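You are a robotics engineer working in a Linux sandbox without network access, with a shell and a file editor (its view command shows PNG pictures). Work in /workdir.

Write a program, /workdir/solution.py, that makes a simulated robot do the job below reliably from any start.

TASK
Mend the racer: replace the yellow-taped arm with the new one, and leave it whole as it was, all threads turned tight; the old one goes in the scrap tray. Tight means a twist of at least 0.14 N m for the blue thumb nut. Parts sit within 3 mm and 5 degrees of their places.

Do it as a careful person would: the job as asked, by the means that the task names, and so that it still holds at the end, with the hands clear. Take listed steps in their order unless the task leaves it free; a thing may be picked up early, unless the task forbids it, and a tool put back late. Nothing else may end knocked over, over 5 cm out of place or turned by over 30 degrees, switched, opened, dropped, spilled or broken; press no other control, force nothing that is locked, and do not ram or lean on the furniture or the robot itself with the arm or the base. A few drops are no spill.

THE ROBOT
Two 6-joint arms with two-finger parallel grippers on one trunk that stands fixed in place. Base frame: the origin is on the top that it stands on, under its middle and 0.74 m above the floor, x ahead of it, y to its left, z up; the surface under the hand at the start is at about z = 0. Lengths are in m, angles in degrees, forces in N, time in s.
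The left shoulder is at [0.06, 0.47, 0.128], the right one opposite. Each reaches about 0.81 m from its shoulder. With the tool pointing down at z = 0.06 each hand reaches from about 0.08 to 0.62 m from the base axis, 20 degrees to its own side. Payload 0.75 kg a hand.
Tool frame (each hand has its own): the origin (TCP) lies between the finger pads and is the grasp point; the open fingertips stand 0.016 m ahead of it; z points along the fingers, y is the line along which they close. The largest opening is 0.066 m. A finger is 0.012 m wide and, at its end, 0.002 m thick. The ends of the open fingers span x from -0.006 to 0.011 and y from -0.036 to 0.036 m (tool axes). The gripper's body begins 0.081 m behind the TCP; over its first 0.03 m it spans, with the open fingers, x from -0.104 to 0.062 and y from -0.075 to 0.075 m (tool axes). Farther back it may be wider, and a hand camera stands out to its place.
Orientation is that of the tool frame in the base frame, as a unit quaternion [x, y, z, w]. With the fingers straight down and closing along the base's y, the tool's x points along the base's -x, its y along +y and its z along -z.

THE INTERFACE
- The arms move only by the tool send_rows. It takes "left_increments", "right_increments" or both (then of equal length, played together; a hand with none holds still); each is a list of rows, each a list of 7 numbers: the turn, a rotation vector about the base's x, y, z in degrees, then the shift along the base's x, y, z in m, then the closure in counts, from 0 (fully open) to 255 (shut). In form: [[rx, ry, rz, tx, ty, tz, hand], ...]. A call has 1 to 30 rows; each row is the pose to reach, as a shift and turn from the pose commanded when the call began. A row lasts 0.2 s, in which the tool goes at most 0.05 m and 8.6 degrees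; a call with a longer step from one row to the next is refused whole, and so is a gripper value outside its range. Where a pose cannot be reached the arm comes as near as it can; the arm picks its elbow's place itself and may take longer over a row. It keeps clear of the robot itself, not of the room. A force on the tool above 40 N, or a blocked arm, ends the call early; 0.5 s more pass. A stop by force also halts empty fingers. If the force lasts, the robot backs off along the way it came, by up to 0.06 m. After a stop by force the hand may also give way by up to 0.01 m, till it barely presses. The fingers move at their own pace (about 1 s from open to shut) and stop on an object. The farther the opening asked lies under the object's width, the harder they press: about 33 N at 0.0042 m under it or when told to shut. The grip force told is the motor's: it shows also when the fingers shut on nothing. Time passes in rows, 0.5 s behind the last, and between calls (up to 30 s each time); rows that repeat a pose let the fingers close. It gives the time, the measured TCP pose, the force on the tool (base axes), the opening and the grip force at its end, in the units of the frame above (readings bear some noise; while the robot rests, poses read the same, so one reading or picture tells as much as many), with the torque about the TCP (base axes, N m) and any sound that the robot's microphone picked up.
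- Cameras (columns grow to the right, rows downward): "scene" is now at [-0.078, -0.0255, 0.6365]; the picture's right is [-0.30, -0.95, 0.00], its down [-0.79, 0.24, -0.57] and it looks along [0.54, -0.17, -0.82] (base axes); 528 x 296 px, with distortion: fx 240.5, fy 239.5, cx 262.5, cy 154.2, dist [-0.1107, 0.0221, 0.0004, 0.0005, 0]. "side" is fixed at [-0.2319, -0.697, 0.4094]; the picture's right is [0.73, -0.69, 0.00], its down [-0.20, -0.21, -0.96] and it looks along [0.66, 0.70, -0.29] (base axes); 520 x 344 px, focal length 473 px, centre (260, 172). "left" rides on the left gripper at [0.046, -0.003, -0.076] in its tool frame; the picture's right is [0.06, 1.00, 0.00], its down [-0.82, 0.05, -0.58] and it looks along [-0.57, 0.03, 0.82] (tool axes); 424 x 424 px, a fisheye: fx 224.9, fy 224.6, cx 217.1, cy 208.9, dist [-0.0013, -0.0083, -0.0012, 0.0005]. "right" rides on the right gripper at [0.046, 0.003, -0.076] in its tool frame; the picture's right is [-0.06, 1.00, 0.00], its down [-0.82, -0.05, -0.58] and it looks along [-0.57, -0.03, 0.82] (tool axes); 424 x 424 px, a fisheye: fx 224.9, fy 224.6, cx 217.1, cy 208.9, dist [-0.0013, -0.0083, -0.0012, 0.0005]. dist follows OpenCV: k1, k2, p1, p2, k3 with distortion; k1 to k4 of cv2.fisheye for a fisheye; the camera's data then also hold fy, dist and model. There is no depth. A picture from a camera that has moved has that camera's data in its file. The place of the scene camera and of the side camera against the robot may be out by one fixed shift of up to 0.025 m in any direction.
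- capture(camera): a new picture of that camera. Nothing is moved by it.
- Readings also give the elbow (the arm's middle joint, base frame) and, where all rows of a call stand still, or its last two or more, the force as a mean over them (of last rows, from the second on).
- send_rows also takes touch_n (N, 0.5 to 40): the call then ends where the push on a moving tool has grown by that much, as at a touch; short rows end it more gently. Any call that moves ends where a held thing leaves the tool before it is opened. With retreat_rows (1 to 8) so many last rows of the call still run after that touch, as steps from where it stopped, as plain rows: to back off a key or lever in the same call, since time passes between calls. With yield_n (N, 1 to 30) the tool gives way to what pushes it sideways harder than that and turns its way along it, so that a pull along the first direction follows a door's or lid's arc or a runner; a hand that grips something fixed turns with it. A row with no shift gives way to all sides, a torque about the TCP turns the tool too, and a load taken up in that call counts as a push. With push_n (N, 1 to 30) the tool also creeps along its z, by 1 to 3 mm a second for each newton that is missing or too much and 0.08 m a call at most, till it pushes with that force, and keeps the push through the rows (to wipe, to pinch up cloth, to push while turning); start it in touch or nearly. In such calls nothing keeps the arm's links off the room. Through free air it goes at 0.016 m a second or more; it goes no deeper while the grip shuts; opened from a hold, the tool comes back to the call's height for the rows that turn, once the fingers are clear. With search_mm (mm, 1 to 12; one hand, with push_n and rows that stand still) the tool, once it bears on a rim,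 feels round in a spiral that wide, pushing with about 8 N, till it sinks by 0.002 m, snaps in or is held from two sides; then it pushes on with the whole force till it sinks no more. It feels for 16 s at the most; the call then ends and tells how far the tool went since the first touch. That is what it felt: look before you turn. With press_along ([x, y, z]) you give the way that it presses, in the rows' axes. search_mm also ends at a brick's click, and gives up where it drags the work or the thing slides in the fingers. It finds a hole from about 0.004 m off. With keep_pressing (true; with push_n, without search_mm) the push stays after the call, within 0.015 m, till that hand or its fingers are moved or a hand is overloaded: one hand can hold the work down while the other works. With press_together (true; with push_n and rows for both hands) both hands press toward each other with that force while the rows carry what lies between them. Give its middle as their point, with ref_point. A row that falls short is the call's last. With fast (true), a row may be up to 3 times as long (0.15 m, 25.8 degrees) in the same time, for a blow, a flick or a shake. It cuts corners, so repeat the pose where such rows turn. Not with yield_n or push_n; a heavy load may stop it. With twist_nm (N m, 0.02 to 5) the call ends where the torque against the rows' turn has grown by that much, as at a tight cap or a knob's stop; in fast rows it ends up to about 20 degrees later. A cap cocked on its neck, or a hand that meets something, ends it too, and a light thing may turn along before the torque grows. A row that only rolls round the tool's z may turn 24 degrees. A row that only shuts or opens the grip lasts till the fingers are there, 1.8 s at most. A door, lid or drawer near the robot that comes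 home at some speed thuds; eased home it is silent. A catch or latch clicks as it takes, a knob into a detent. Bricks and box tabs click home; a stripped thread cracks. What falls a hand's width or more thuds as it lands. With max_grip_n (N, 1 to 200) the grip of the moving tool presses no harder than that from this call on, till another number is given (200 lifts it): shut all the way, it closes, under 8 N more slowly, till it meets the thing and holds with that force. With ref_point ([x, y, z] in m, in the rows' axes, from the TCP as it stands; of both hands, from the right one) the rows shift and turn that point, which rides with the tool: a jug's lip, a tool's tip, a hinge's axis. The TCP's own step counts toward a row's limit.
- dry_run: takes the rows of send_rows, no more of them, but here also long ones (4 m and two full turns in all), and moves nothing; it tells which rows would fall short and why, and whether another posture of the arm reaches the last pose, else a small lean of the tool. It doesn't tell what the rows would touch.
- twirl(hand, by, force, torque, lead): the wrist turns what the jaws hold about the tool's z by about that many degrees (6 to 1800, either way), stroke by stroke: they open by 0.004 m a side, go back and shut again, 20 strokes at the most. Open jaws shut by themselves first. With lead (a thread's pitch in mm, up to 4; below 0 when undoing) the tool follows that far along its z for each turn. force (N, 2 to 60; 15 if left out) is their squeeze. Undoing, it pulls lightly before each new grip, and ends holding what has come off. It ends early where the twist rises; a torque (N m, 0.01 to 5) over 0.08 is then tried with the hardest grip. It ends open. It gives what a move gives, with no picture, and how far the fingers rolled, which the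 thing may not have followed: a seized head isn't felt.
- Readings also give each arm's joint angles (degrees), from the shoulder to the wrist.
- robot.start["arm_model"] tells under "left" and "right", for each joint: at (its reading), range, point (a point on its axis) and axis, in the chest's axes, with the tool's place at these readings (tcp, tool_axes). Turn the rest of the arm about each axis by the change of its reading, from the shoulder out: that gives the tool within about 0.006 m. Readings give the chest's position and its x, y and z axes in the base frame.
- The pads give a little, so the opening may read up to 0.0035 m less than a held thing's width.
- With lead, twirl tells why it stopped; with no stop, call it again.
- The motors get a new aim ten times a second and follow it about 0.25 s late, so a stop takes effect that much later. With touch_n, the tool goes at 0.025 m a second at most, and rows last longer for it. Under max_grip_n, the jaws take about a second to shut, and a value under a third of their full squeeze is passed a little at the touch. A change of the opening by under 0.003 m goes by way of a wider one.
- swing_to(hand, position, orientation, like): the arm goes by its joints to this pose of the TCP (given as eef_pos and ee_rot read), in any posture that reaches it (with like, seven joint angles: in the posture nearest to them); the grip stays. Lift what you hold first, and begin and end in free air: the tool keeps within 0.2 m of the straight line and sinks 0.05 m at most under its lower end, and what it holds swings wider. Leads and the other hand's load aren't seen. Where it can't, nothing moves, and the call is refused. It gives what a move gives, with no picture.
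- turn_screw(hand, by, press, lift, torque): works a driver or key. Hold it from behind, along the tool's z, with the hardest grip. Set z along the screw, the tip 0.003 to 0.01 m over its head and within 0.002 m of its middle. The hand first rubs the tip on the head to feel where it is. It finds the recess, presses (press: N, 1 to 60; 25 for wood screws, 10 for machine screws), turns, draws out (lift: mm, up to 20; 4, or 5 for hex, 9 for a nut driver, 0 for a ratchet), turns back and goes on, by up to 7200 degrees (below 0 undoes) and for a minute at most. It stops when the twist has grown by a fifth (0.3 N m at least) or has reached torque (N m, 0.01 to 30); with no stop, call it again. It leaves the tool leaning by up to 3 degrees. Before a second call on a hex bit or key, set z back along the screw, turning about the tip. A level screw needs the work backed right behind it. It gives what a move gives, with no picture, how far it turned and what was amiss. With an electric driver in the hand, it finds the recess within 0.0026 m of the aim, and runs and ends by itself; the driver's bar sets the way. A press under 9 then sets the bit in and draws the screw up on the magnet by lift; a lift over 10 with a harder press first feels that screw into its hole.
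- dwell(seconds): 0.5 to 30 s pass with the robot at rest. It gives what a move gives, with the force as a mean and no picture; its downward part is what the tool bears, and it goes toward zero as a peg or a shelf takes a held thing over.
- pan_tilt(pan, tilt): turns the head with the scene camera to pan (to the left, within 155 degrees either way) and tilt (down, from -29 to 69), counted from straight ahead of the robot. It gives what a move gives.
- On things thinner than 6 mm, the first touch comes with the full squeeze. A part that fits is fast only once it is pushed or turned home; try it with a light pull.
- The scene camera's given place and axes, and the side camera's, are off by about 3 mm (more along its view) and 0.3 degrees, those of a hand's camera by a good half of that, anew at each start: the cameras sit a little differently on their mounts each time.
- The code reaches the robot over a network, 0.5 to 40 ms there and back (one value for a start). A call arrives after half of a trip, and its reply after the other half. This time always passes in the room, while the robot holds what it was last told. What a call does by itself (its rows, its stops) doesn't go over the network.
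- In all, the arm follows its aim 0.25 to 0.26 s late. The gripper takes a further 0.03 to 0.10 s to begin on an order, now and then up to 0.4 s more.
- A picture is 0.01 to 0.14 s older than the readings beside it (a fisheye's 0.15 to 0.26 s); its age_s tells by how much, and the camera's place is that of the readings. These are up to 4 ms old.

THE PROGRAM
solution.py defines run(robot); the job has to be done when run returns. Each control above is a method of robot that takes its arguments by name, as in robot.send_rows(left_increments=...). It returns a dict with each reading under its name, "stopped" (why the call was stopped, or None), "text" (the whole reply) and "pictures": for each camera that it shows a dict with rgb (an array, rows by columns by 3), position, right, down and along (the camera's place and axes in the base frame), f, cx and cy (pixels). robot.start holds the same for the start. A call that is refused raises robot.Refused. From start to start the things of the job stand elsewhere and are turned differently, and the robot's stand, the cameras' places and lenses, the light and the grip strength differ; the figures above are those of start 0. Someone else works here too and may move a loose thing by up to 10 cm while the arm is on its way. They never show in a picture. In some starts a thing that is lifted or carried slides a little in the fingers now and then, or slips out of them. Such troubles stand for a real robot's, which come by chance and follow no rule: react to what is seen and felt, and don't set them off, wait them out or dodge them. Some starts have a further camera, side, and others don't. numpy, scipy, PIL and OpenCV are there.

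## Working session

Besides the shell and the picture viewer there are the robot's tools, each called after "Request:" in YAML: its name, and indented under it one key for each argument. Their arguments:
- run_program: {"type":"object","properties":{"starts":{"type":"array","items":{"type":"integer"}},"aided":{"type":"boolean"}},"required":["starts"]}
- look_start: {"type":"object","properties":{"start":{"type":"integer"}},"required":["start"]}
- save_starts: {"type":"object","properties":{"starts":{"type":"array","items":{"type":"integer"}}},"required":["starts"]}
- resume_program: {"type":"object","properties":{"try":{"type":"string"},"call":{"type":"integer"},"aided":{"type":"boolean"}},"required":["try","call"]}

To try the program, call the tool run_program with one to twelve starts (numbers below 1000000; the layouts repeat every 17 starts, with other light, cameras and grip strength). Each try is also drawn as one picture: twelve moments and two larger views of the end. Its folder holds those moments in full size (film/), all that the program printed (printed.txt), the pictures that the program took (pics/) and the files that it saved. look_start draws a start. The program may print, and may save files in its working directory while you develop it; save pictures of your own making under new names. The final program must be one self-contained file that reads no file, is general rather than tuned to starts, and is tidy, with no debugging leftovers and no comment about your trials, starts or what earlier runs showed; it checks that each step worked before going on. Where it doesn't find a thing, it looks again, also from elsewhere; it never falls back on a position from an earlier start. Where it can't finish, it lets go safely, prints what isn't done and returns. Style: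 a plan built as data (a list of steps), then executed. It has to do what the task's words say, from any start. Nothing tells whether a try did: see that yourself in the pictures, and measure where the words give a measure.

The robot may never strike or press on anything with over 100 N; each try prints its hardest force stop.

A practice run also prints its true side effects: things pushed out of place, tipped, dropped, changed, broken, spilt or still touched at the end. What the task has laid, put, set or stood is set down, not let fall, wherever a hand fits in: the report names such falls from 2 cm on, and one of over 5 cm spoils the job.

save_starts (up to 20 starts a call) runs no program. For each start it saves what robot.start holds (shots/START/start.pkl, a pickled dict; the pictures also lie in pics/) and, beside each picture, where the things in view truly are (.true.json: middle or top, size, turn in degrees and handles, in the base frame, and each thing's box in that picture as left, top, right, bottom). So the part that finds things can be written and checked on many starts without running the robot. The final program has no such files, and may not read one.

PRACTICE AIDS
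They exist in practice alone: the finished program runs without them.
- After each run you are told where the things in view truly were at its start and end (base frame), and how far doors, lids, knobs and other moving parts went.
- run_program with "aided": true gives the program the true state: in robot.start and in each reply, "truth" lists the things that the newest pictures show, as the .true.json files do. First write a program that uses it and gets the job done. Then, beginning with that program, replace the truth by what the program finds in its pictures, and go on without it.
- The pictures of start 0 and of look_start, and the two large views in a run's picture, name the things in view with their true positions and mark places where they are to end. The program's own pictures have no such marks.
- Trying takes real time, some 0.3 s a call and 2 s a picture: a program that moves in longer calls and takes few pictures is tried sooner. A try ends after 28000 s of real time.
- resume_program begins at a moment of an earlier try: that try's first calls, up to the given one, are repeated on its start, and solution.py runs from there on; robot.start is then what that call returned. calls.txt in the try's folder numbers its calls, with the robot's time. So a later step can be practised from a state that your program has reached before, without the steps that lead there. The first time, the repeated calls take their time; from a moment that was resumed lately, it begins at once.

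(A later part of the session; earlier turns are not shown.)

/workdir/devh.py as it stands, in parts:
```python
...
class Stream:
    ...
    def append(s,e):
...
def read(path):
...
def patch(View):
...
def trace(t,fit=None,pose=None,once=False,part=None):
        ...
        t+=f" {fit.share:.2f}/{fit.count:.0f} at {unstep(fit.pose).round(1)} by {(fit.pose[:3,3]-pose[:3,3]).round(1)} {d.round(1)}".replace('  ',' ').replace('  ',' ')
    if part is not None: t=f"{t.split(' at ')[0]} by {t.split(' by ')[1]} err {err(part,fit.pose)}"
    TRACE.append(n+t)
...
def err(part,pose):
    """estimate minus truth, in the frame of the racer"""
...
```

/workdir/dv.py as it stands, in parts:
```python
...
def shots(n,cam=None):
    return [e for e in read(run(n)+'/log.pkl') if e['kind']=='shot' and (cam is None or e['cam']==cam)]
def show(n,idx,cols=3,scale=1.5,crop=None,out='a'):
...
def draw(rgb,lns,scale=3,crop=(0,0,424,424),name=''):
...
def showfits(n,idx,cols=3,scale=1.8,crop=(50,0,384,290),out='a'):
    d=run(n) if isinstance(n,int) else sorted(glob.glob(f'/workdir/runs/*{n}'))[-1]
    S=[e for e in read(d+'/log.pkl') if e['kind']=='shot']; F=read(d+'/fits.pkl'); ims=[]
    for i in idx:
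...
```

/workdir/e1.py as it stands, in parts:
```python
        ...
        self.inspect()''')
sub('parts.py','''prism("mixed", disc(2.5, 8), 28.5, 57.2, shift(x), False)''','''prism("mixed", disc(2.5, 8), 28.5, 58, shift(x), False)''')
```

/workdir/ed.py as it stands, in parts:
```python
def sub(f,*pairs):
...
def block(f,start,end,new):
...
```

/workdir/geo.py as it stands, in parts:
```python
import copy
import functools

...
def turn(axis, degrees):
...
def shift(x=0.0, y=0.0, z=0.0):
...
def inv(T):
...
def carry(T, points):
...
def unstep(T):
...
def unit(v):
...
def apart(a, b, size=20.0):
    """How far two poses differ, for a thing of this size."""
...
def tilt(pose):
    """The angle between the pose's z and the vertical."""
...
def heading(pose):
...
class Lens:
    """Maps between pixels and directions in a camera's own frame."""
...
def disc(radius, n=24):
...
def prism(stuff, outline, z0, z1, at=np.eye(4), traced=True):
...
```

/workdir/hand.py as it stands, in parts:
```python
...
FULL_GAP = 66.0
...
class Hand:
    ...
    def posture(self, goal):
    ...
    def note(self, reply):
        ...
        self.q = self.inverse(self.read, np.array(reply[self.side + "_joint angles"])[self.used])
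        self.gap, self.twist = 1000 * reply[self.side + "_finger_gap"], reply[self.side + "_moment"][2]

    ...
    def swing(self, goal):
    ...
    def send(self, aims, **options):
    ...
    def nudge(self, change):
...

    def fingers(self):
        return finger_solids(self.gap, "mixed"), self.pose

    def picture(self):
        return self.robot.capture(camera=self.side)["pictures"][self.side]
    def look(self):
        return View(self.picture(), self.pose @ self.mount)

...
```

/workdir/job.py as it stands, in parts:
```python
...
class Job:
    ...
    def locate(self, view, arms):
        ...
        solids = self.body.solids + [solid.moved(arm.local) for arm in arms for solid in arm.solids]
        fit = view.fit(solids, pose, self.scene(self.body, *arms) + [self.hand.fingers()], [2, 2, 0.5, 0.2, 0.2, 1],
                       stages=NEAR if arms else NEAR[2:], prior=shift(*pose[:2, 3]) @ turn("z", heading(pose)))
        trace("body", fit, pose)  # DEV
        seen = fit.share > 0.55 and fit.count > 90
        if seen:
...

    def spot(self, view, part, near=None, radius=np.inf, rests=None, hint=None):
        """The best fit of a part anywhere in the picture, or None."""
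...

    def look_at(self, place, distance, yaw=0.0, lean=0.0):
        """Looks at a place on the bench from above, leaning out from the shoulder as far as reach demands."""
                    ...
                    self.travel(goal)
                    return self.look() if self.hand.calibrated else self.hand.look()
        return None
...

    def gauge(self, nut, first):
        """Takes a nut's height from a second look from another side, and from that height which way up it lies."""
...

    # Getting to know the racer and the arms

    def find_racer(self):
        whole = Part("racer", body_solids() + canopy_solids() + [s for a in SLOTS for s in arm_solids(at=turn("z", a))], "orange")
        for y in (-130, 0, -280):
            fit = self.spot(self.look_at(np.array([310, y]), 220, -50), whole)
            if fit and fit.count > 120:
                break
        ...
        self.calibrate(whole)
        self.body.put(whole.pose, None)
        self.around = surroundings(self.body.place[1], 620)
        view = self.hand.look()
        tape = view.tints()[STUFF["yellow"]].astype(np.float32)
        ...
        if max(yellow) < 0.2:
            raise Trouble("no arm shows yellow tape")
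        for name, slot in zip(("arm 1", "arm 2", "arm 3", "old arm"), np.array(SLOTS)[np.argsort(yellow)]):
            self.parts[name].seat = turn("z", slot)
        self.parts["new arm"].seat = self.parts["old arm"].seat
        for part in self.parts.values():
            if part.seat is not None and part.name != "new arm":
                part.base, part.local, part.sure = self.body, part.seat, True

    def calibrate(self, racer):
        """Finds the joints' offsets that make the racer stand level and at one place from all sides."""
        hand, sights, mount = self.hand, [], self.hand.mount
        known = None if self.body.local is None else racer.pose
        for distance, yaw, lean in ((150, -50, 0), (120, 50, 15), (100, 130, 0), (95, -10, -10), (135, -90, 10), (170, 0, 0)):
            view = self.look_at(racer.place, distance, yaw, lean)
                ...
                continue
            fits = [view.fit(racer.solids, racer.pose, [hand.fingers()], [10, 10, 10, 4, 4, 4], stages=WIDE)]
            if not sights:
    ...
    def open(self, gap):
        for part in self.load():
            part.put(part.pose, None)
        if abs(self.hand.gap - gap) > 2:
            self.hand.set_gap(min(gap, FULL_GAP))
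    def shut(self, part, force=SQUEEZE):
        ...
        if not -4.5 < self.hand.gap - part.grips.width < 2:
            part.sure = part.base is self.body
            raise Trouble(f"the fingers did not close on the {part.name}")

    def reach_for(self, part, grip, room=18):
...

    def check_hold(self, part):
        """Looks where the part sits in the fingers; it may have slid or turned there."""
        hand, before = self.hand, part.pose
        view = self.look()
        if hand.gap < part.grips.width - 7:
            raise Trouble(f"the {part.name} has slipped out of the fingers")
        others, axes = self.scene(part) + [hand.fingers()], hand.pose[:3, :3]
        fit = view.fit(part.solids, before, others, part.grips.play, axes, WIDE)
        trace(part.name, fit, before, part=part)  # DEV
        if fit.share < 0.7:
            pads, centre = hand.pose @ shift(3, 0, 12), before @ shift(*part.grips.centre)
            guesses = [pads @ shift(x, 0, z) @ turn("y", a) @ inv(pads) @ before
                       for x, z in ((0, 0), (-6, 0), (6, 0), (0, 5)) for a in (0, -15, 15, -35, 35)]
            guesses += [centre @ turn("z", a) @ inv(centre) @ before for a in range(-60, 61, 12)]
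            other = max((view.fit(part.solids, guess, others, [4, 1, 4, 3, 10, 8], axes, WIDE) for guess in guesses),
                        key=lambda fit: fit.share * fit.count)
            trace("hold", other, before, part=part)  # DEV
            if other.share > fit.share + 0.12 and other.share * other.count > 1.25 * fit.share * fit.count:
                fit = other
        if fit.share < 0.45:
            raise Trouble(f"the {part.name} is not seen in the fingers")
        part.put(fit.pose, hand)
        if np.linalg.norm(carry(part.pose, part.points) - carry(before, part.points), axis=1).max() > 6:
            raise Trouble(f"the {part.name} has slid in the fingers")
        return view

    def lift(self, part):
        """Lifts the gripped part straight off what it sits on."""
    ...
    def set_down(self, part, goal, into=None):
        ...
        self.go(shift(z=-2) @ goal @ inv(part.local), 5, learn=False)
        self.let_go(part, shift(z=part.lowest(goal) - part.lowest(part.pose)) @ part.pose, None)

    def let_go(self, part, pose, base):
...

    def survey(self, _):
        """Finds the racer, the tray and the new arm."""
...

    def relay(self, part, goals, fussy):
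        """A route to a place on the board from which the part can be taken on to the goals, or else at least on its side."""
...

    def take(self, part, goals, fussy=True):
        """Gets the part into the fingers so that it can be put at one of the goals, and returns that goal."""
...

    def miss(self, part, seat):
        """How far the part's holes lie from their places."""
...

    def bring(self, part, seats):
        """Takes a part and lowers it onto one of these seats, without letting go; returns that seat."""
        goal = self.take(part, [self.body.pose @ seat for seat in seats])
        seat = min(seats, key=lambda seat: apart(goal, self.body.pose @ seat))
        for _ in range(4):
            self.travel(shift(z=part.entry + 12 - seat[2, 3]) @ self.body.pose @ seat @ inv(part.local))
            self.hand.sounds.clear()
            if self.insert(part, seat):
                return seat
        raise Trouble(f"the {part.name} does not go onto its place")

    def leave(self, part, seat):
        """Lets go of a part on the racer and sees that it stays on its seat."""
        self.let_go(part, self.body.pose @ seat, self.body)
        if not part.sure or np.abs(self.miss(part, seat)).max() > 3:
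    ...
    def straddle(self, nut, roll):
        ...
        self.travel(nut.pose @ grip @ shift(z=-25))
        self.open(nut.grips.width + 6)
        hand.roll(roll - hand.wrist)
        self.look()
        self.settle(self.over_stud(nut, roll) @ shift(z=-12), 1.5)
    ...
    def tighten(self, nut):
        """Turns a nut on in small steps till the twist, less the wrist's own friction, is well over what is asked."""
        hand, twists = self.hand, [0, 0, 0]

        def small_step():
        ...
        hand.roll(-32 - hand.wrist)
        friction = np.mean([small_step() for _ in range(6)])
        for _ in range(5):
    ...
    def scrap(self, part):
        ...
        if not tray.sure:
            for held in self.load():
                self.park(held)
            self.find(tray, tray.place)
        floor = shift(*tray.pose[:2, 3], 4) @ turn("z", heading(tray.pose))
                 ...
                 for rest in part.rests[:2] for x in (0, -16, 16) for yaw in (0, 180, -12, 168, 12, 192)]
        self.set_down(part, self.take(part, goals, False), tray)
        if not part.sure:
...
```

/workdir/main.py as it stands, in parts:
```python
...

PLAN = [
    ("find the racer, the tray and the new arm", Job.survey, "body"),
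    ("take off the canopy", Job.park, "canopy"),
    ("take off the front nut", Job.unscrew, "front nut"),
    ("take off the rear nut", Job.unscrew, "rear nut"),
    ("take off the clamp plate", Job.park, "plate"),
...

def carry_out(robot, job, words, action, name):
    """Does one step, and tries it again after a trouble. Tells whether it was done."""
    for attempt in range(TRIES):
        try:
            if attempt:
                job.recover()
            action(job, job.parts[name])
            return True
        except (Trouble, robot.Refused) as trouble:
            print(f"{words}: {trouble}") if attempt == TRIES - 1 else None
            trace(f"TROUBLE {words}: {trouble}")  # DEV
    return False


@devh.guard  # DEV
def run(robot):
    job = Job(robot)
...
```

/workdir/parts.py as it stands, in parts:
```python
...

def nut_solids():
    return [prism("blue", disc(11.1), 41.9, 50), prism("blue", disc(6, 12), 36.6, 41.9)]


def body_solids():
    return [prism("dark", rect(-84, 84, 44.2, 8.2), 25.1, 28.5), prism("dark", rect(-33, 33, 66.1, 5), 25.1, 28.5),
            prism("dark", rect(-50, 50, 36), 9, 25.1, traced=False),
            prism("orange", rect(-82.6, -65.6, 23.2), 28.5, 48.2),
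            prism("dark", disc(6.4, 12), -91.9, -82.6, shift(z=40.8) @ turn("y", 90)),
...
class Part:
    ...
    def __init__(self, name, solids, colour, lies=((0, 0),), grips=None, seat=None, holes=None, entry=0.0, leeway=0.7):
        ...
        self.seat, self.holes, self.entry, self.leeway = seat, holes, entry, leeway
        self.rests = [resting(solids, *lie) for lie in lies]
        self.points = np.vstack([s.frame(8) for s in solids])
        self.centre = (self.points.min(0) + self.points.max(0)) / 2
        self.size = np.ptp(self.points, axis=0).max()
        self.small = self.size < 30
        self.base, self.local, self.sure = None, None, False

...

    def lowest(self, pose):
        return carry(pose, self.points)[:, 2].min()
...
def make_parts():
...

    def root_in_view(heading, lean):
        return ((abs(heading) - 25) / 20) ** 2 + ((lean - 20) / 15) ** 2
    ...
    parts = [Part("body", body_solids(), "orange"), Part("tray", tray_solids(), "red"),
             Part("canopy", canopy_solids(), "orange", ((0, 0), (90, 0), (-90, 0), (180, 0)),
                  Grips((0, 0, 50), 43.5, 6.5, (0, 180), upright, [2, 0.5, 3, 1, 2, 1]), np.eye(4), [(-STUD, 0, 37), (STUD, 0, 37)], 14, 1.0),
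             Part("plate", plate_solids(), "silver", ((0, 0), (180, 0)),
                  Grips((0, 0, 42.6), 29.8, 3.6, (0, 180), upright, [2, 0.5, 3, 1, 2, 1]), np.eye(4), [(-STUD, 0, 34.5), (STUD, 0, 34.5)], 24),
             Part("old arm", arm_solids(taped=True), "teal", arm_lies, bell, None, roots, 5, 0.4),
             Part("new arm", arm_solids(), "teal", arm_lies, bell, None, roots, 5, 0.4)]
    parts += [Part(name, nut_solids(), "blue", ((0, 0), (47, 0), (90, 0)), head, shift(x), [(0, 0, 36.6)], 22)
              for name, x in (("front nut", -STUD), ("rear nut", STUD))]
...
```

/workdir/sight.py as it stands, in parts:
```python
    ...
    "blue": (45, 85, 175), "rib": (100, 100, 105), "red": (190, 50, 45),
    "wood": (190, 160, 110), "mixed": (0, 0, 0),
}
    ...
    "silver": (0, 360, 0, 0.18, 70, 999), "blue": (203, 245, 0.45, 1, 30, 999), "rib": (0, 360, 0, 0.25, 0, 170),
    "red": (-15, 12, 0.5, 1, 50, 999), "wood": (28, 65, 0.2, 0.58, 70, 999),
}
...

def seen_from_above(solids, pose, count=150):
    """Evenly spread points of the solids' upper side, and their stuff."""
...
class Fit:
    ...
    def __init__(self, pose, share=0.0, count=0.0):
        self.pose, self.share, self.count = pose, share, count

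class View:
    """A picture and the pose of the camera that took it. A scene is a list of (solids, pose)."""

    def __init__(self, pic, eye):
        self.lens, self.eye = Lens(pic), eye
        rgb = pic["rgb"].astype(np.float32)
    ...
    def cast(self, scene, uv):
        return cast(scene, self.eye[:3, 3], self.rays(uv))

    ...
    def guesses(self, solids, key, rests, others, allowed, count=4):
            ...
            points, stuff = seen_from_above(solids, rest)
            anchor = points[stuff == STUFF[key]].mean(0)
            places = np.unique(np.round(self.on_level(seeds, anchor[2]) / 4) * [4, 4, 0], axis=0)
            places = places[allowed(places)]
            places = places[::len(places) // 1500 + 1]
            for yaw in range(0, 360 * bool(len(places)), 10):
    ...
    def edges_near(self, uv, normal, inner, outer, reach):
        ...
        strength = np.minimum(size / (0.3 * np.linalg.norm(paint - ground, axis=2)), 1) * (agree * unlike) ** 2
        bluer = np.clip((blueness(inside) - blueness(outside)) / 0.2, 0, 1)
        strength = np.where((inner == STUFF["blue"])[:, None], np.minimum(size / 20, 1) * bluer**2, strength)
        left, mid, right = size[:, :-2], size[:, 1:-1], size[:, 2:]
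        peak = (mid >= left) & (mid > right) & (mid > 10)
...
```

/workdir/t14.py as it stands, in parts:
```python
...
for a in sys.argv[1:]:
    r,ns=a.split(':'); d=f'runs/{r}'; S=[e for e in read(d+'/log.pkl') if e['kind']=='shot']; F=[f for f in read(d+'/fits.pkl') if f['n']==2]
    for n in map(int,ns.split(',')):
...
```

View /workdir/v/a.png

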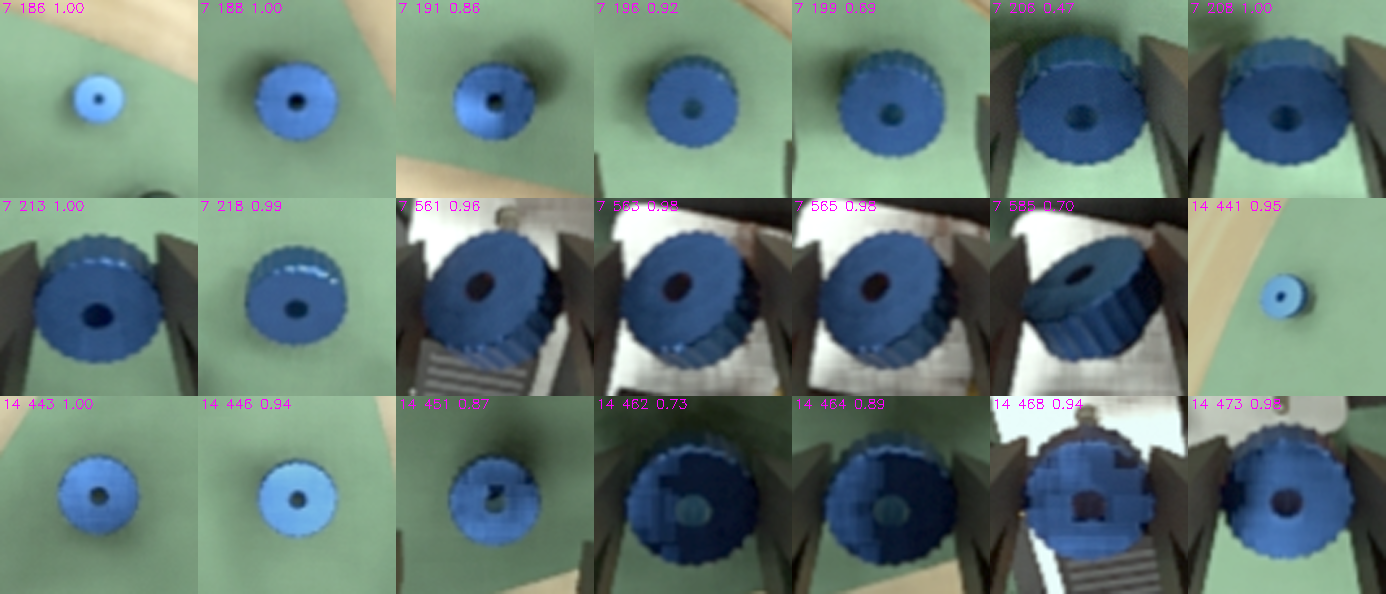

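```bash
cd /workdir && cp -r /workdir/*.py /tmp/ 2>/dev/null; cat > /tmp/e4.py <<'EOF'
import sys,re; sys.path.insert(0,'/workdir')
from ed import *
sub('sight.py',
'''"wood": (190, 160, 110), "mixed"''','''"wood": (190, 160, 110), "knurl": (35, 70, 105), "mixed"''',
'''"wood": (28, 65, 0.2, 0.58, 70, 999),''','''"wood": (28, 65, 0.2, 0.58, 70, 999), "knurl": (180, 245, 0.3, 1, 10, 999),''',
'''    """A picture and the pose of the camera that took it. A scene is a list of (solids, pose)."""

    def __init__(self, pic, eye):
        self.lens, self.eye = Lens(pic), eye''','''    """A picture, the pose of its camera and the fingers in front of it. A scene is a list of (solids, pose)."""

    def __init__(self, pic, eye, fingers=()):
        self.lens, self.eye, self.fingers = Lens(pic), eye, list(fingers)''',
"return cast(scene, self.eye[:3, 3], self.rays(uv))","return cast(scene + self.fingers, self.eye[:3, 3], self.rays(uv))",
"anchor = points[stuff == STUFF[key]].mean(0)","anchor = np.average(points, 0, (stuff == STUFF[key]) + 1e-6)",
'''        bluer = np.clip((blueness(inside) - blueness(outside)) / 0.2, 0, 1)
        strength = np.where((inner == STUFF["blue"])[:, None], np.minimum(size / 20, 1) * bluer**2, strength)
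''','''        face, wall = (inner == STUFF["blue"])[:, None], (inner == STUFF["knurl"])[:, None]
        bluer = np.clip((blueness(inside) - blueness(outside)) / 0.2, 0, 1) ** 2
        crease = face * (outer == STUFF["knurl"])[:, None] * (blueness(inside) > 0.15) + wall * (blueness(outside) < 0.12)
        strength = np.where(face | wall, np.minimum(size / 20, 1) * np.maximum(bluer, 0.45 * crease), strength)
''')
sub('hand.py','''    def fingers(self):
        return finger_solids(self.gap, "mixed"), self.pose

''','',"return View(self.picture(), self.pose @ self.mount)",'return View(self.picture(), self.pose @ self.mount, [(finger_solids(self.gap, "mixed"), self.pose)])')
s=open('/workdir/job.py').read()
s=s.replace(" + [self.hand.fingers()]","").replace(" + [hand.fingers()]","").replace("[hand.fingers()]","[]")
open('/workdir/job.py','w').write(s)
sub('job.py',"seen = seen[np.isinf(cast(self.scene(), view.eye[:3, 3], rays[seen])[0])]","seen = seen[np.isinf(view.cast(self.scene(), uv[seen])[0])]")
block('parts.py','def nut_solids','def body_solids','''def nut_solids():
    faces = [prism(stuff, outline, z - 0.05, z + 0.05) for stuff, outline, z in (
        ("blue", disc(10.9), 49.95), ("blue", disc(10.9), 41.95), ("blue", disc(5.3, 12), 36.65),
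        ("dark", disc(2.5, 12), 50.0), ("dark", disc(2.5, 12), 36.6))]
    return faces + [prism("knurl", disc(10.9), 42, 49.9), prism("knurl", disc(5.3, 12), 36.7, 41.9)]


''')
EOF
python3 /tmp/e4.py; grep -n "fingers()" *.py | grep -v "^t\|^e1\|^moves"; cat > t13.py <<'EOF'
from dv import *
from t11 import *
import sys
ims=[]
for a in sys.argv[1:]:
    r,ns=a.split(':'); d=f'runs/{r}'; S=[e for e in read(d+'/log.pkl') if e['kind']=='shot']; F=[f for f in read(d+'/fits.pkl') if f['n']==2]
    j=ck(r,-1)
    for n in map(int,ns.split(',')):
        f=max([f for f in F if S[f['idx']]['n']==n],key=lambda f:f['share']*f['count'])
        s=S[f['idx']]; pic=s['pic']; h=[h for h in j.hands if h.side==s['cam']][0]
        v=View(pic,f['eye'],[(finger_solids(1000*s['o'][s['cam']+'_finger_gap'],'mixed'),f['eye']@inv(h.mount))])
        p0=shift(*carry(f['pose'],[0,0,46]))@shift(z=-46)
        g=v.fit(nut_solids(),p0,[],[6,6,6,.3,.3,.3],stages=WIDE)
        t=min([t for t in s['truth'] if 'nut' in t['name']],key=lambda t:np.linalg.norm(np.array(t['centre'])*1000-carry(g.pose,[0,0,43.3])))
        u=v.pixels(carry(g.pose,[0,0,44])).round().astype(int)
        im=draw(255*(np.maximum(v.rgb,0)/255)**.7,[v.last],2,(max(u[0]-40,0),max(u[1]-40,0),max(u[0]-40,0)+80,max(u[1]-40,0)+80),'')
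        im=cv2.resize(im,(160,160))
        cv2.putText(im,f"{r[9:]} {n} {g.share:.2f} {g.pose[2,3]+43.3-1000*t['centre'][2]:.1f} t{t['tilt']}",(2,12),0,0.42,(255,0,255),1); ims.append(im)
mont(ims,'v/a.png',9,1)
EOF
python3 t13.py 029_start7:186,188,191,196,199,206,208,218,563 029_start14:441,443,446,451,462,464,468 029_start10:166,172 028_start1:66,114,119,176 028_start2:176,180,365 028_start3:111,348 028_start4:116,179,194 028_start8:109,100 028_start9:165,229,382,144
```

```text
(no output)
```

View /workdir/v/a.png

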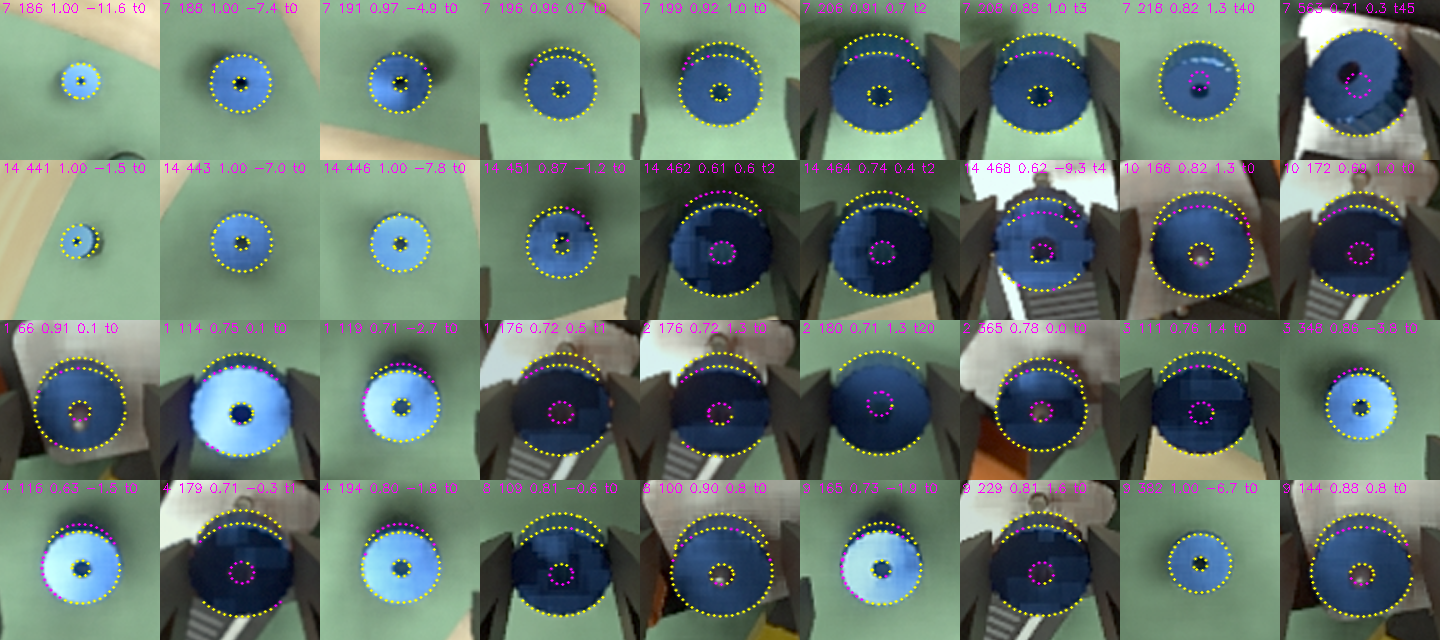

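```bash
cd /workdir && cat > t15.py <<'EOF'
from dv import *
from t11 import *
import sys
N=nut_solids()
for a in sys.argv[1:]:
    r,ns=a.split(':'); d=f'runs/{r}'; S=[e for e in read(d+'/log.pkl') if e['kind']=='shot']; F=[f for f in read(d+'/fits.pkl') if f['n']==2]
    j=ck(r,-1)
    for n in map(int,ns.split(',')):
        f=max([f for f in F if S[f['idx']]['n']==n],key=lambda f:f['share']*f['count'])
        s=S[f['idx']]; pic=s['pic']; h=[h for h in j.hands if h.side==s['cam']][0]
        v=View(pic,f['eye'],[(finger_solids(1000*s['o'][s['cam']+'_finger_gap'],'mixed'),f['eye']@inv(h.mount))])
        c=carry(f['pose'],[0,0,45]); out=[]; t0=time.time()
        for roll in (0,41,90,180):
            G=[v.fit(N,shift(*c)@turn('z',y)@turn('x',roll)@shift(z=-45),[],[6,6,3,.5,.5,10],stages=NEAR) for y in (range(0,360,30) if roll%180 else [0])]
            g=max(G,key=lambda g:g.share*g.count); out.append(f'{g.share:.2f}/{g.count:.0f}')
        print(r,n,out,f'{time.time()-t0:.1f}')
EOF
python3 t15.py 029_start7:188,196,199,218,563 029_start14:443,451 028_start1:119 028_start3:348 028_start4:116,194 028_start9:165
```

```text
029_start7 188 ['1.00/37', '0.72/32', '0.60/14', '0.97/36'] 0.6
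029_start7 196 ['0.97/53', '0.65/35', '0.57/26', '0.71/46'] 0.7
029_start7 199 ['0.94/61', '0.66/40', '0.52/31', '0.68/56'] 0.7
029_start7 218 ['0.80/41', '0.94/58', '0.51/17', '0.80/41'] 0.6
029_start7 563 ['0.72/36', '0.77/50', '0.51/22', '0.61/34'] 0.8
029_start14 443 ['1.00/37', '0.78/34', '0.58/13', '0.96/35'] 0.4
029_start14 451 ['0.88/40', '0.73/38', '0.59/26', '0.71/37'] 0.7
028_start1 119 ['0.71/40', '0.52/31', '0.46/20', '0.52/36'] 0.6
028_start3 348 ['0.85/40', '0.67/35', '0.50/22', '0.66/36'] 0.7
028_start4 116 ['0.63/37', '0.43/26', '0.34/17', '0.47/33'] 0.8
028_start4 194 ['0.79/46', '0.62/35', '0.46/22', '0.57/41'] 0.8
028_start9 165 ['0.73/44', '0.63/39', '0.47/28', '0.56/41'] 0.7
```

```bash
cd /workdir && cat > t16.py <<'EOF'
from dv import *
from t11 import *
import sys
r=sys.argv[1]; name=sys.argv[2]; d=f'runs/{r}'; S=[e for e in read(d+'/log.pkl') if e['kind']=='shot']; F=read(d+'/fits.pkl')
j=ck(r,int(sys.argv[3])); part=j.parts[name]; ims=[]
for n in map(int,sys.argv[4].split(',')):
    f=[f for f in F if S[f['idx']]['n']==n][0]; s=S[f['idx']]; h=[h for h in j.hands if h.side==s['cam']][0]
    v=View(s['pic'],f['eye'],[(finger_solids(1000*s['o'][s['cam']+'_finger_gap'],'mixed'),f['eye']@inv(h.mount))])
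    rolls=range(-135,181,45) if 'arm' in name else range(0,181,30)
    rests=[resting(part.solids,a,b) for a in rolls for b in (-25,0,25)]
    t0=time.time(); others=j.scene(part)
    G=v.guesses(part.solids,part.colour,rests,others,lambda p:(p[:,0]<(530 if 'arm' in name else 500))&(p[:,0]>30),count=12); t1=time.time()
    R=[]
    for sc,p in G:
        g=v.fit(part.solids,p,others,[8,8,12,12,12,12],stages=WIDE); R.append((g.share**2*np.sqrt(g.count)*(0.5+sc),sc,g,v.last))
    R.sort(key=lambda x:-x[0])
    print(n,f'{t1-t0:.1f} {time.time()-t1:.1f}',[f"{sc:.2f} {g.share:.2f}/{g.count:.0f} {carry(g.pose,part.centre).round()} t{tilt(g.pose):.0f}" for _,sc,g,_ in R[:3]])
    ims.append(draw(v.rgb,[x[3] for x in R[:1]],1.2,(0,0,424,300),str(n)))
mont(ims,'v/a.png',3,1)
EOF
python3 t16.py 029_start10 plate -1 205,208,211
```

```text
205 32.5 0.3 ['0.69 0.68/33 [ 479. -221.   31.] t132', '0.72 0.61/19 [ 490. -235.   35.] t140', '0.78 0.51/25 [ 487. -232.   42.] t115']
208 29.7 0.2 ['0.97 0.79/6 [461. 635.  14.] t177', '0.97 0.74/7 [455. 635.  10.] t177', '1.00 0.70/7 [386. 326.  35.] t152']
211 26.1 0.5 ['0.50 0.77/36 [ 476. -218.   36.] t118', '0.52 0.75/29 [ 485. -215.   19.] t123', '0.53 0.69/37 [ 473. -226.   40.] t118']
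```

```bash
cd /workdir && sed -i "s/else 500))&(p\[:,0\]>30)/else 440))\&(p[:,0]>30)\&(np.linalg.norm(p[:,:2]-[310,-170],axis=1)<150)/" t16.py && python3 t16.py 029_start10 plate -1 205,208,211 && python3 - <<'EOF'
from dv import *
from t11 import *
r='029_start10'; d=f'runs/{r}'; S=[e for e in read(d+'/log.pkl') if e['kind']=='shot']; F=read(d+'/fits.pkl'); j=ck(r,-1); ims=[]
for n in (205,208,211):
    f=[f for f in F if S[f['idx']]['n']==n][0]; s=S[f['idx']]; h=j.hands[0]
    v=View(s['pic'],f['eye'],[(finger_solids(66,'mixed'),f['eye']@inv(h.mount))])
    T=v.tints(); im=np.zeros((424,424,3),np.uint8)
    for k in ('ground','wood','dark','orange','silver','teal'): im[T[STUFF[k]]]=PAINT[k] if k!='silver' else (255,255,255)
    u=v.pixels(np.array([309,-185,31.])).astype(int); c=(max(u[0]-80,0),max(u[1]-80,0),max(u[0]-80,0)+160,max(u[1]-80,0)+160)
    ims+=[draw(v.rgb,[],1.6,c),draw(im,[],1.6,c)]
mont(ims,'v/b.png',6,1)
EOF
```

```text
205 21.6 0.4 ['0.48 0.91/70 [ 321. -195.   39.] t75', '0.40 0.75/18 [ 224. -102.   54.] t106', '0.32 0.76/19 [214. -77.  29.] t58']
208 23.8 0.6 ['0.49 0.90/66 [ 323. -195.   38.] t69', '0.33 0.80/59 [ 309. -213.   51.] t113', '0.50 0.78/40 [220. -98.  28.] t115']
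211 18.4 0.6 ['0.43 0.82/65 [ 327. -199.   49.] t67', '0.44 0.72/53 [ 332. -211.   47.] t112', '0.32 0.64/36 [ 326. -212.   44.] t100']
```

View /workdir/v/b.png

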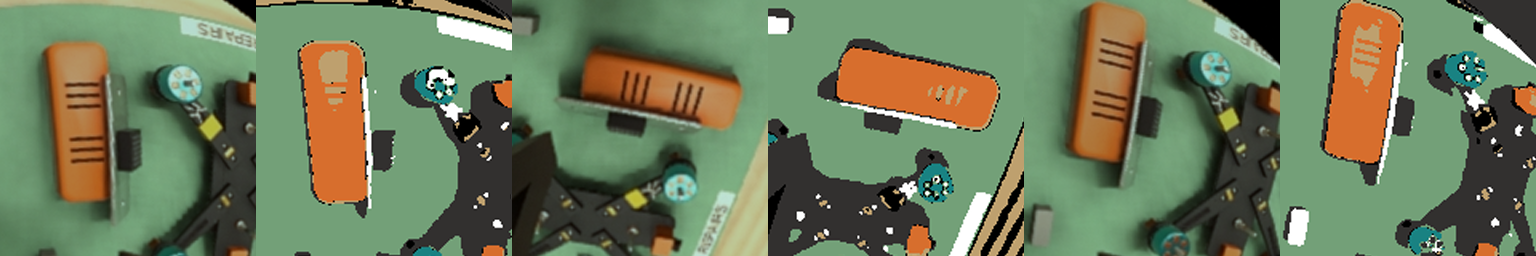

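```bash
cd /workdir && cat > /tmp/e5.py <<'EOF'
import sys,re; sys.path.insert(0,'/workdir')
from ed import *
sub('sight.py',"def seen_from_above(solids, pose, count=150):","def seen_from_above(solids, pose, count=100):",
"places = places[::len(places) // 1500 + 1]","places = places[::len(places) // 1000 + 1]")
sub('parts.py',
"""        self.rests = [resting(solids, *lie) for lie in lies]
""","""        self.rests = [resting(solids, *lie) for lie in lies]
        self.twofold = name in ("canopy", "plate")
""",
"((0, 0), (47, 0), (90, 0)), head","((0, 0), (41, 0), (90, 0), (180, 0)), head",
"""    def lowest(self, pose):""","""    def leanings(self):
        \"\"\"Poses in which the part may lie on or against other things after a fall.\"\"\"
        rolls = range(0, 181, 30) if self.twofold else range(-135, 181, 45)
        return ([shift(z=height) @ rest for height in (19, 28) for rest in self.rests[:2]]
                + [resting(self.solids, roll, pitch) for roll in rolls for pitch in (-25, 0, 25) if not self.small])

    def lowest(self, pose):""",
"""    def root_in_view(""","""    def by_the_sides(heading, lean):
        return (lean / 4) ** 2 + 5 * (heading % 180 > 0)

    def root_in_view(""",
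"29.8, 3.6, (0, 180), upright,","29.8, 3.6, (0, 90, 180, 270), by_the_sides,",
"[(-STUD, 0, 37), (STUD, 0, 37)], 14, 1.0)","[(-STUD, 0, 52), (STUD, 0, 52)], 6)",
"((0, 0), (90, 0), (-90, 0), (180, 0))","((0, 0), (90, 0), (180, 0))")

block('job.py','    def spot(self','    def look_at(self','''    def spot(self, view, part, near, radius=np.inf, hint=None):
        """The best fit of a part in the picture, within a radius around a place, or None."""
        def best_of(rests, radius, count):
            def allowed(places):
                inside = (places[:, 0] > 30) & (places[:, 0] < (550 if part.colour in ("teal", "blue") else 470))
                return inside & (np.linalg.norm(places[:, :2] - near[:2], axis=1) < radius)

            guesses = view.guesses(part.solids, part.colour, rests, others, allowed, count)
            for score, pose in guesses + [(score, hint) for score, _ in guesses[:1] if hint is not None]:
                fit = view.fit(part.solids, pose, others, [8, 8, 10, 10, 10, 10], stages=WIDE)
                fit.merit = fit.share**2 * np.sqrt(fit.count) * (0.5 + score) * (1 if tilt(fit.pose) < 25 else 0.8)
                if fit.share > 0.55 and fit.count > 6 and all(
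                        np.linalg.norm(carry(fit.pose, part.centre) - place) > 15 for place in part.not_at):
                    fits.append(fit)
            return max(fits, key=lambda fit: fit.merit, default=None)

        if view is None:
            return None
        others, fits = self.scene(part) * self.hand.calibrated, []
        best = best_of(part.rests, radius, 4)
        if part.grips and (best is None or best.share < 0.8):
            best = best_of(part.leanings(), min(radius, 170), 12)
        trace(f"spot {part.name} {len(fits)}", best, best and best.pose, part=best and part)  # DEV
        return best

''')
block('job.py','    def gauge(self','    # Getting to know','''    def gauge(self, nut):
        """Tells from two slanting looks how a nut lies and where; returns whether it was seen."""
        views = [view for yaw in (-60, 60) if (view := self.look_at(nut.place, 85, yaw, -25))]
        lies = [turn("z", yaw) @ rest for rest in nut.rests for yaw in range(0, 360, 30 if 5 < tilt(rest) < 175 else 360)]
        trials = [[view.fit(nut.solids, shift(*(nut.place - carry(lie, nut.centre))) @ lie, self.scene(nut),
                            [6, 6, 3, 0.3, 0.3, 10], stages=WIDE) for view in views] for lie in lies]
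        merits = [sum(fit.share for fit in fits) + 0.1 * (k == 0) for k, fits in enumerate(trials)]
        lie, fits = lies[np.argmax(merits)], trials[np.argmax(merits)]
        if len(fits) < 2 or min(fit.share for fit in fits) < 0.5:
            return False
        ways = [unit(carry(fit.pose, nut.centre) - view.eye[:3, 3]) for fit, view in zip(fits, views)]
        across = [np.eye(3) - np.outer(way, way) for way in ways]
        place = np.linalg.solve(sum(across), sum(a @ view.eye[:3, 3] for a, view in zip(across, views)))
        pose = shift(*(place - carry(lie, nut.centre))) @ lie
        above = min((nut.lowest(pose) - level for level in (0, BOARD)), key=abs)
        nut.put(shift(z=-above * (abs(above) < 4)) @ pose, None)
        trace(f"gauge {above:.1f} {np.round(sorted(merits)[-2:], 2)} {devh.err(nut, nut.pose)}")  # DEV
        return True

    def find(self, part, last):
        """Searches for a part, from where it should be outward, and makes sure of it from close by."""
        before = None if part.local is None else part.pose
        part.base, part.local, part.sure = None, before, False
        places = sorted((np.array([x, y, last[2]]) for x in (170, 330, 440) for y in range(-520, 450, 190)),
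                        key=lambda place: np.linalg.norm(place - last))
        for place, yaw in [(last, -40), (last, 70), (last, 160)] + [(place, -20) for place in places]:
            self.use(self.hand_for(place))
            self.open(FULL_GAP)
            fit = self.spot(self.look_at(place, 200, yaw), part, last)
            if fit:
                place = carry(fit.pose, part.centre)
                self.use(self.hand_for(place))
                fit = self.spot(self.look_at(place, 85 + part.size / 3), part, place, 110, fit.pose)
            if fit and fit.share > 0.65:
                part.local = fit.pose @ turn("z", 180 * (part.twofold and fit.pose[:3, 0] @ before[:3, 0] < 0))
                part.sure = not part.small or self.gauge(part)
                if part.sure:
                    return
                part.local = before
        part.not_at.clear()
        raise Trouble(f"the {part.name} is nowhere to be seen")

''')
sub('parts.py',"self.base, self.local, self.sure = None, None, False","self.base, self.local, self.sure, self.not_at = None, None, False, []")
sub('job.py',
"""    def find_racer(self):
""","""    def find_racer(self, body):
        \"\"\"Finds the racer and its taped arm, and learns the working arm's offsets on it.\"\"\"
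        for hand in self.hands[::-1]:
            hand.swing(hand.resting)
""",
"""        for y in (-130, 0, -280):
            fit = self.spot(self.look_at(np.array([310, y]), 220, -50), whole)
""","""        for place in np.array([(310, -130), (310, 0), (310, -280)]):
            fit = self.spot(self.look_at(place, 220, -50), whole, place)
""",
"""        self.body.put(whole.pose, None)
        self.around = surroundings(self.body.place[1], 620)
""","",
"""            raise Trouble("no arm shows yellow tape")
""","""            raise Trouble("no arm shows yellow tape")
        body.put(whole.pose, None)
        self.around = surroundings(body.place[1], 620)
""",
"part.base, part.local, part.sure = self.body, part.seat, True","part.base, part.local, part.sure = body, part.seat, True",
"return self.look() if self.hand.calibrated else self.hand.look()","return self.look() if self.hand.calibrated and self.body.local is not None else self.hand.look()",
"seen = fit.share > 0.55 and fit.count > 90","seen = fit.share > 0.55 and fit.count > (90 if arms else 50)",
"""        hand, sights, mount = self.hand, [], self.hand.mount
""","""        hand, sights, mount = self.hand, [], self.hand.mount
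        hand.stand, hand.offsets = np.eye(4), np.zeros(6)
""")
block('job.py','    def survey(self','    def relay(self','''    def seek(self, part):
        """Finds a loose thing beside the racer."""
        side = 160 if part.name == "tray" else -190
        self.look_at(self.body.place + [-90, side, 0], 200)
        self.find(part, self.body.place + [30, side, 0])

''')
block('job.py','    def take(self','    def miss(self','''    def refresh(self, part):
        """Makes sure of where a part is before the hand goes for it."""
        if part.small and part.base is None and part.sure:
            part.sure = self.gauge(part)
        if not part.sure:
            self.find(part, part.place)

    def take(self, part, goals, fussy=True):
        """Gets the part into the fingers so that it can be put at one of the goals, and returns that goal."""
        for _ in range(5):
            held = part.base is self.hand
            self.refresh(part)
            places = goals()
            way = self.route(part, None if held else part.pose, places, fussy)
            if held and way is None:
                self.put_aside(part)
                continue
            if way is None and (detour := self.relay(part, places, fussy)) is None:
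                part.sure = part.base is self.body
                break
            hand, grip, goal = way or detour
            trace(f"take {part.name} {hand.side} {way is None} {unstep(part.pose @ grip @ DOWN).round()} {unstep(goal @ grip @ DOWN).round()}")  # DEV
            if not held:
                self.use(hand)
                self.reach_for(part, grip, 10 if part.small else 18)
                self.shut(part)
                self.lift(part)
            if way:
                return goal
            self.set_down(part, goal)
        raise Trouble(f"no grip takes the {part.name} to its place")

    def put_aside(self, part):
        """Lays the held part on the board: upright if the grip allows it, else as it hangs in the fingers."""
        way = self.route(part, None, self.parking(part), False)
        if way:
            return self.set_down(part, way[2])
        tool = turn("z", heading(self.hand.pose @ DOWN)) @ DOWN
        rest = shift(z=BOARD - min(part.lowest(tool @ part.local), -TIP - 2)) @ tool @ part.local
        goals = [goal for goal in self.free_poses(part, rest, [0], self.body.place) if self.hand.posture(goal @ inv(part.local)) is not None]
        if not goals:
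            raise Trouble(f"there is no room to lay the {part.name} aside")
        self.set_down(part, goals[0])
        part.sure = False

    def park(self, part):
        """Takes a part and lays it aside on the board."""
        self.set_down(part, self.take(part, lambda: self.parking(part), False))

''')
block('job.py','    def bring(self','    def leave(self','''    def bring(self, part, seats):
        """Takes a part and lowers it onto one of these seats, without letting go; returns that seat."""
        goal = self.take(part, lambda: [self.body.pose @ seat for seat in seats])
        seat = min(seats, key=lambda seat: apart(goal, self.body.pose @ seat))
        for _ in range(3):
            self.travel(shift(z=part.entry + 12 - seat[2, 3]) @ self.body.pose @ seat @ inv(part.local))
            self.hand.sounds.clear()
            if self.insert(part, seat):
                return seat
        self.go(shift(z=12) @ self.hand.pose, 6)
        self.put_aside(part)
        raise Trouble(f"the {part.name} does not go onto its place")

''')
sub('job.py',
"""        self.open(nut.grips.width + 6)
        hand.roll(-32 - hand.wrist)
        friction =""","""        friction =""",
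"""        hand, twists = self.hand, [0, 0, 0]
""","""        self.straddle(nut, -32)
        hand, twists = self.hand, [0, 0, 0]
""",
"""            for held in self.load():
                self.park(held)
""","""            for held in self.load():
                self.put_aside(held)
""",
"self.set_down(part, self.take(part, goals, False), tray)","self.set_down(part, self.take(part, lambda: goals, False), tray)",
"""        for part in self.load():
            self.park(part)
        self.go_home()""","""        for part in self.load():
            self.put_aside(part)
        self.go_home()""",
"""        self.let_go(part, shift(z=part.lowest(goal) - part.lowest(part.pose)) @ part.pose, None)
""","""        pose = part.pose
        if tilt(pose) < 25:
            pose = turn("z", heading(pose)) @ part.rests[0]
            pose = shift(*(part.place - carry(pose, part.centre))) @ pose
        self.let_go(part, shift(z=part.lowest(goal) - part.lowest(pose)) @ pose, None)
""",
"""            part.sure = part.base is self.body
            raise Trouble(f"the fingers did not close on the {part.name}")""","""            part.sure = part.base is self.body
            part.not_at += [part.place] * (self.hand.gap < 1 and not part.sure)
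            raise Trouble(f"the fingers did not close on the {part.name}")""")
block('job.py','    def check_hold(self','    def lift(self','''    def check_hold(self, part):
        """Looks where the part sits in the fingers; it may have slid or turned there."""
        hand, before = self.hand, part.pose
        view = self.look()
        if hand.gap < part.grips.width - 7:
            raise Trouble(f"the {part.name} has slipped out of the fingers")
        others, axes = self.scene(part), hand.pose[:3, :3]
        fit = view.fit(part.solids, before, others, part.grips.play, axes, WIDE)
        trace(part.name, fit, before, part=part)  # DEV
        if fit.share < (0.55 if part.small else 0.75):
            pads, centre = hand.pose @ shift(3, 0, 12), before @ shift(*part.grips.centre)
            guesses = [pads @ shift(x, 0, z) @ turn("y", a) @ inv(pads) @ before for x, z in ((0, 0), (-5, 0), (5, 0), (0, 5))
                       for a in ([0] if part.small else [0, -15, 15, -35, 35])]
            guesses += [centre @ turn("z", a) @ inv(centre) @ before for a in range(-60, 61, 12) if not part.small]
            spread = [2, 1, 2, 0.3, 0.3, 0.3] if part.small else [4, 1, 4, 3, 10, 8]
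            other = max((view.fit(part.solids, guess, others, spread, axes, WIDE) for guess in guesses),
                        key=lambda fit: fit.share * fit.count)
            trace("hold", other, before, part=part)  # DEV
            if other.share > fit.share + 0.1 and other.share * other.count > 1.25 * fit.share * fit.count:
                fit = other
        if fit.share > 0.45:
            part.put(fit.pose, hand)
        if np.linalg.norm(carry(part.pose, part.points) - carry(before, part.points), axis=1).max() > 6:
            raise Trouble(f"the {part.name} has slid in the fingers")
        return view

''')
block('main.py','PLAN = [','    ("take off the canopy"','''PLAN = [
    ("find the racer and its taped arm", Job.find_racer, "body"),
    ("find the scrap tray", Job.seek, "tray"),
    ("find the new arm", Job.seek, "new arm"),
''')
block('main.py','def carry_out','@devh.guard','''def carry_out(robot, job, words, action, name):
    """Does one step, and tries it again after a trouble. Tells whether it was done."""
    for _ in range(TRIES):
        try:
            action(job, job.parts[name])
            return True
        except (Trouble, robot.Refused) as trouble:
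            reason = str(trouble)
            trace(f"TROUBLE {words}: {trouble}")  # DEV
        with contextlib.suppress(Trouble, robot.Refused):
            job.recover()
    print(f"Could not {words}: {reason}.")
    return False


''')
sub('geo.py',"import copy\n","import contextlib\nimport copy\n")
sub('sight.py',"self.pose, self.share, self.count = pose, share, count","self.pose, self.share, self.count, self.merit = pose, share, count, 0.0")
sub('devh.py',"""    if part is not None: t=""","""    if part is not None and fit is not None and part.name!='racer': t=""")
EOF
python3 /tmp/e5.py; cat > e2.py <<'EOF'
"""canopy snap experiment"""
import main
from job import *
def snaps(self,part):
    seat=part.seat
    self.take(part,lambda:[self.body.pose@seat])
    for dx,dy in ((-1,0),(0.5,0),(-2.5,0),(-1,1.3),(-1,-1.3),(0,0)):
        s=shift(dx,dy)
        self.travel(shift(z=18)@self.body.pose@inv(part.local))
        self.hand.sounds.clear()
        self.hand.nudge(self.line_up(part,s,6))
        out=[]
        for k in range(7):
            self.check_hold(part); m=self.miss(part,seat)
            out.append(f"{m[:,0].mean():.1f},{m[0,1]:.1f},{m[1,1]:.1f} z{m[0,2]:.1f},{m[1,2]:.1f} f{self.hand.reply[self.hand.side+'_force'][2]:.0f}{self.hand.sounds or ''}")
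            if m[:,2].max()<1.2 and self.hand.sounds: break
            self.hand.send([shift(z=-1.5)@self.hand.aim]+[shift(z=-3)@self.hand.aim]*2)
        trace(f"EXP {dx} {dy}: "+' | '.join(out))
        self.go(shift(z=22)@self.hand.pose,4)
        self.check_hold(part)
    self.put_aside(part)
main.PLAN[1:]=[main.PLAN[1],("snaps",snaps,"canopy"),main.PLAN[-1]]
run=main.run
EOF
cat > solution.py <<'EOF'
import sys; sys.path.insert(0,'/workdir')
from e2 import run
import devh,sight
devh.patch(sight.View)
EOF
python3 -c "import solution"; python3 -m pyflakes job.py 2>/dev/null | grep -v "may be undefined\|unable to detect" | head
```

```text
(no output)
```

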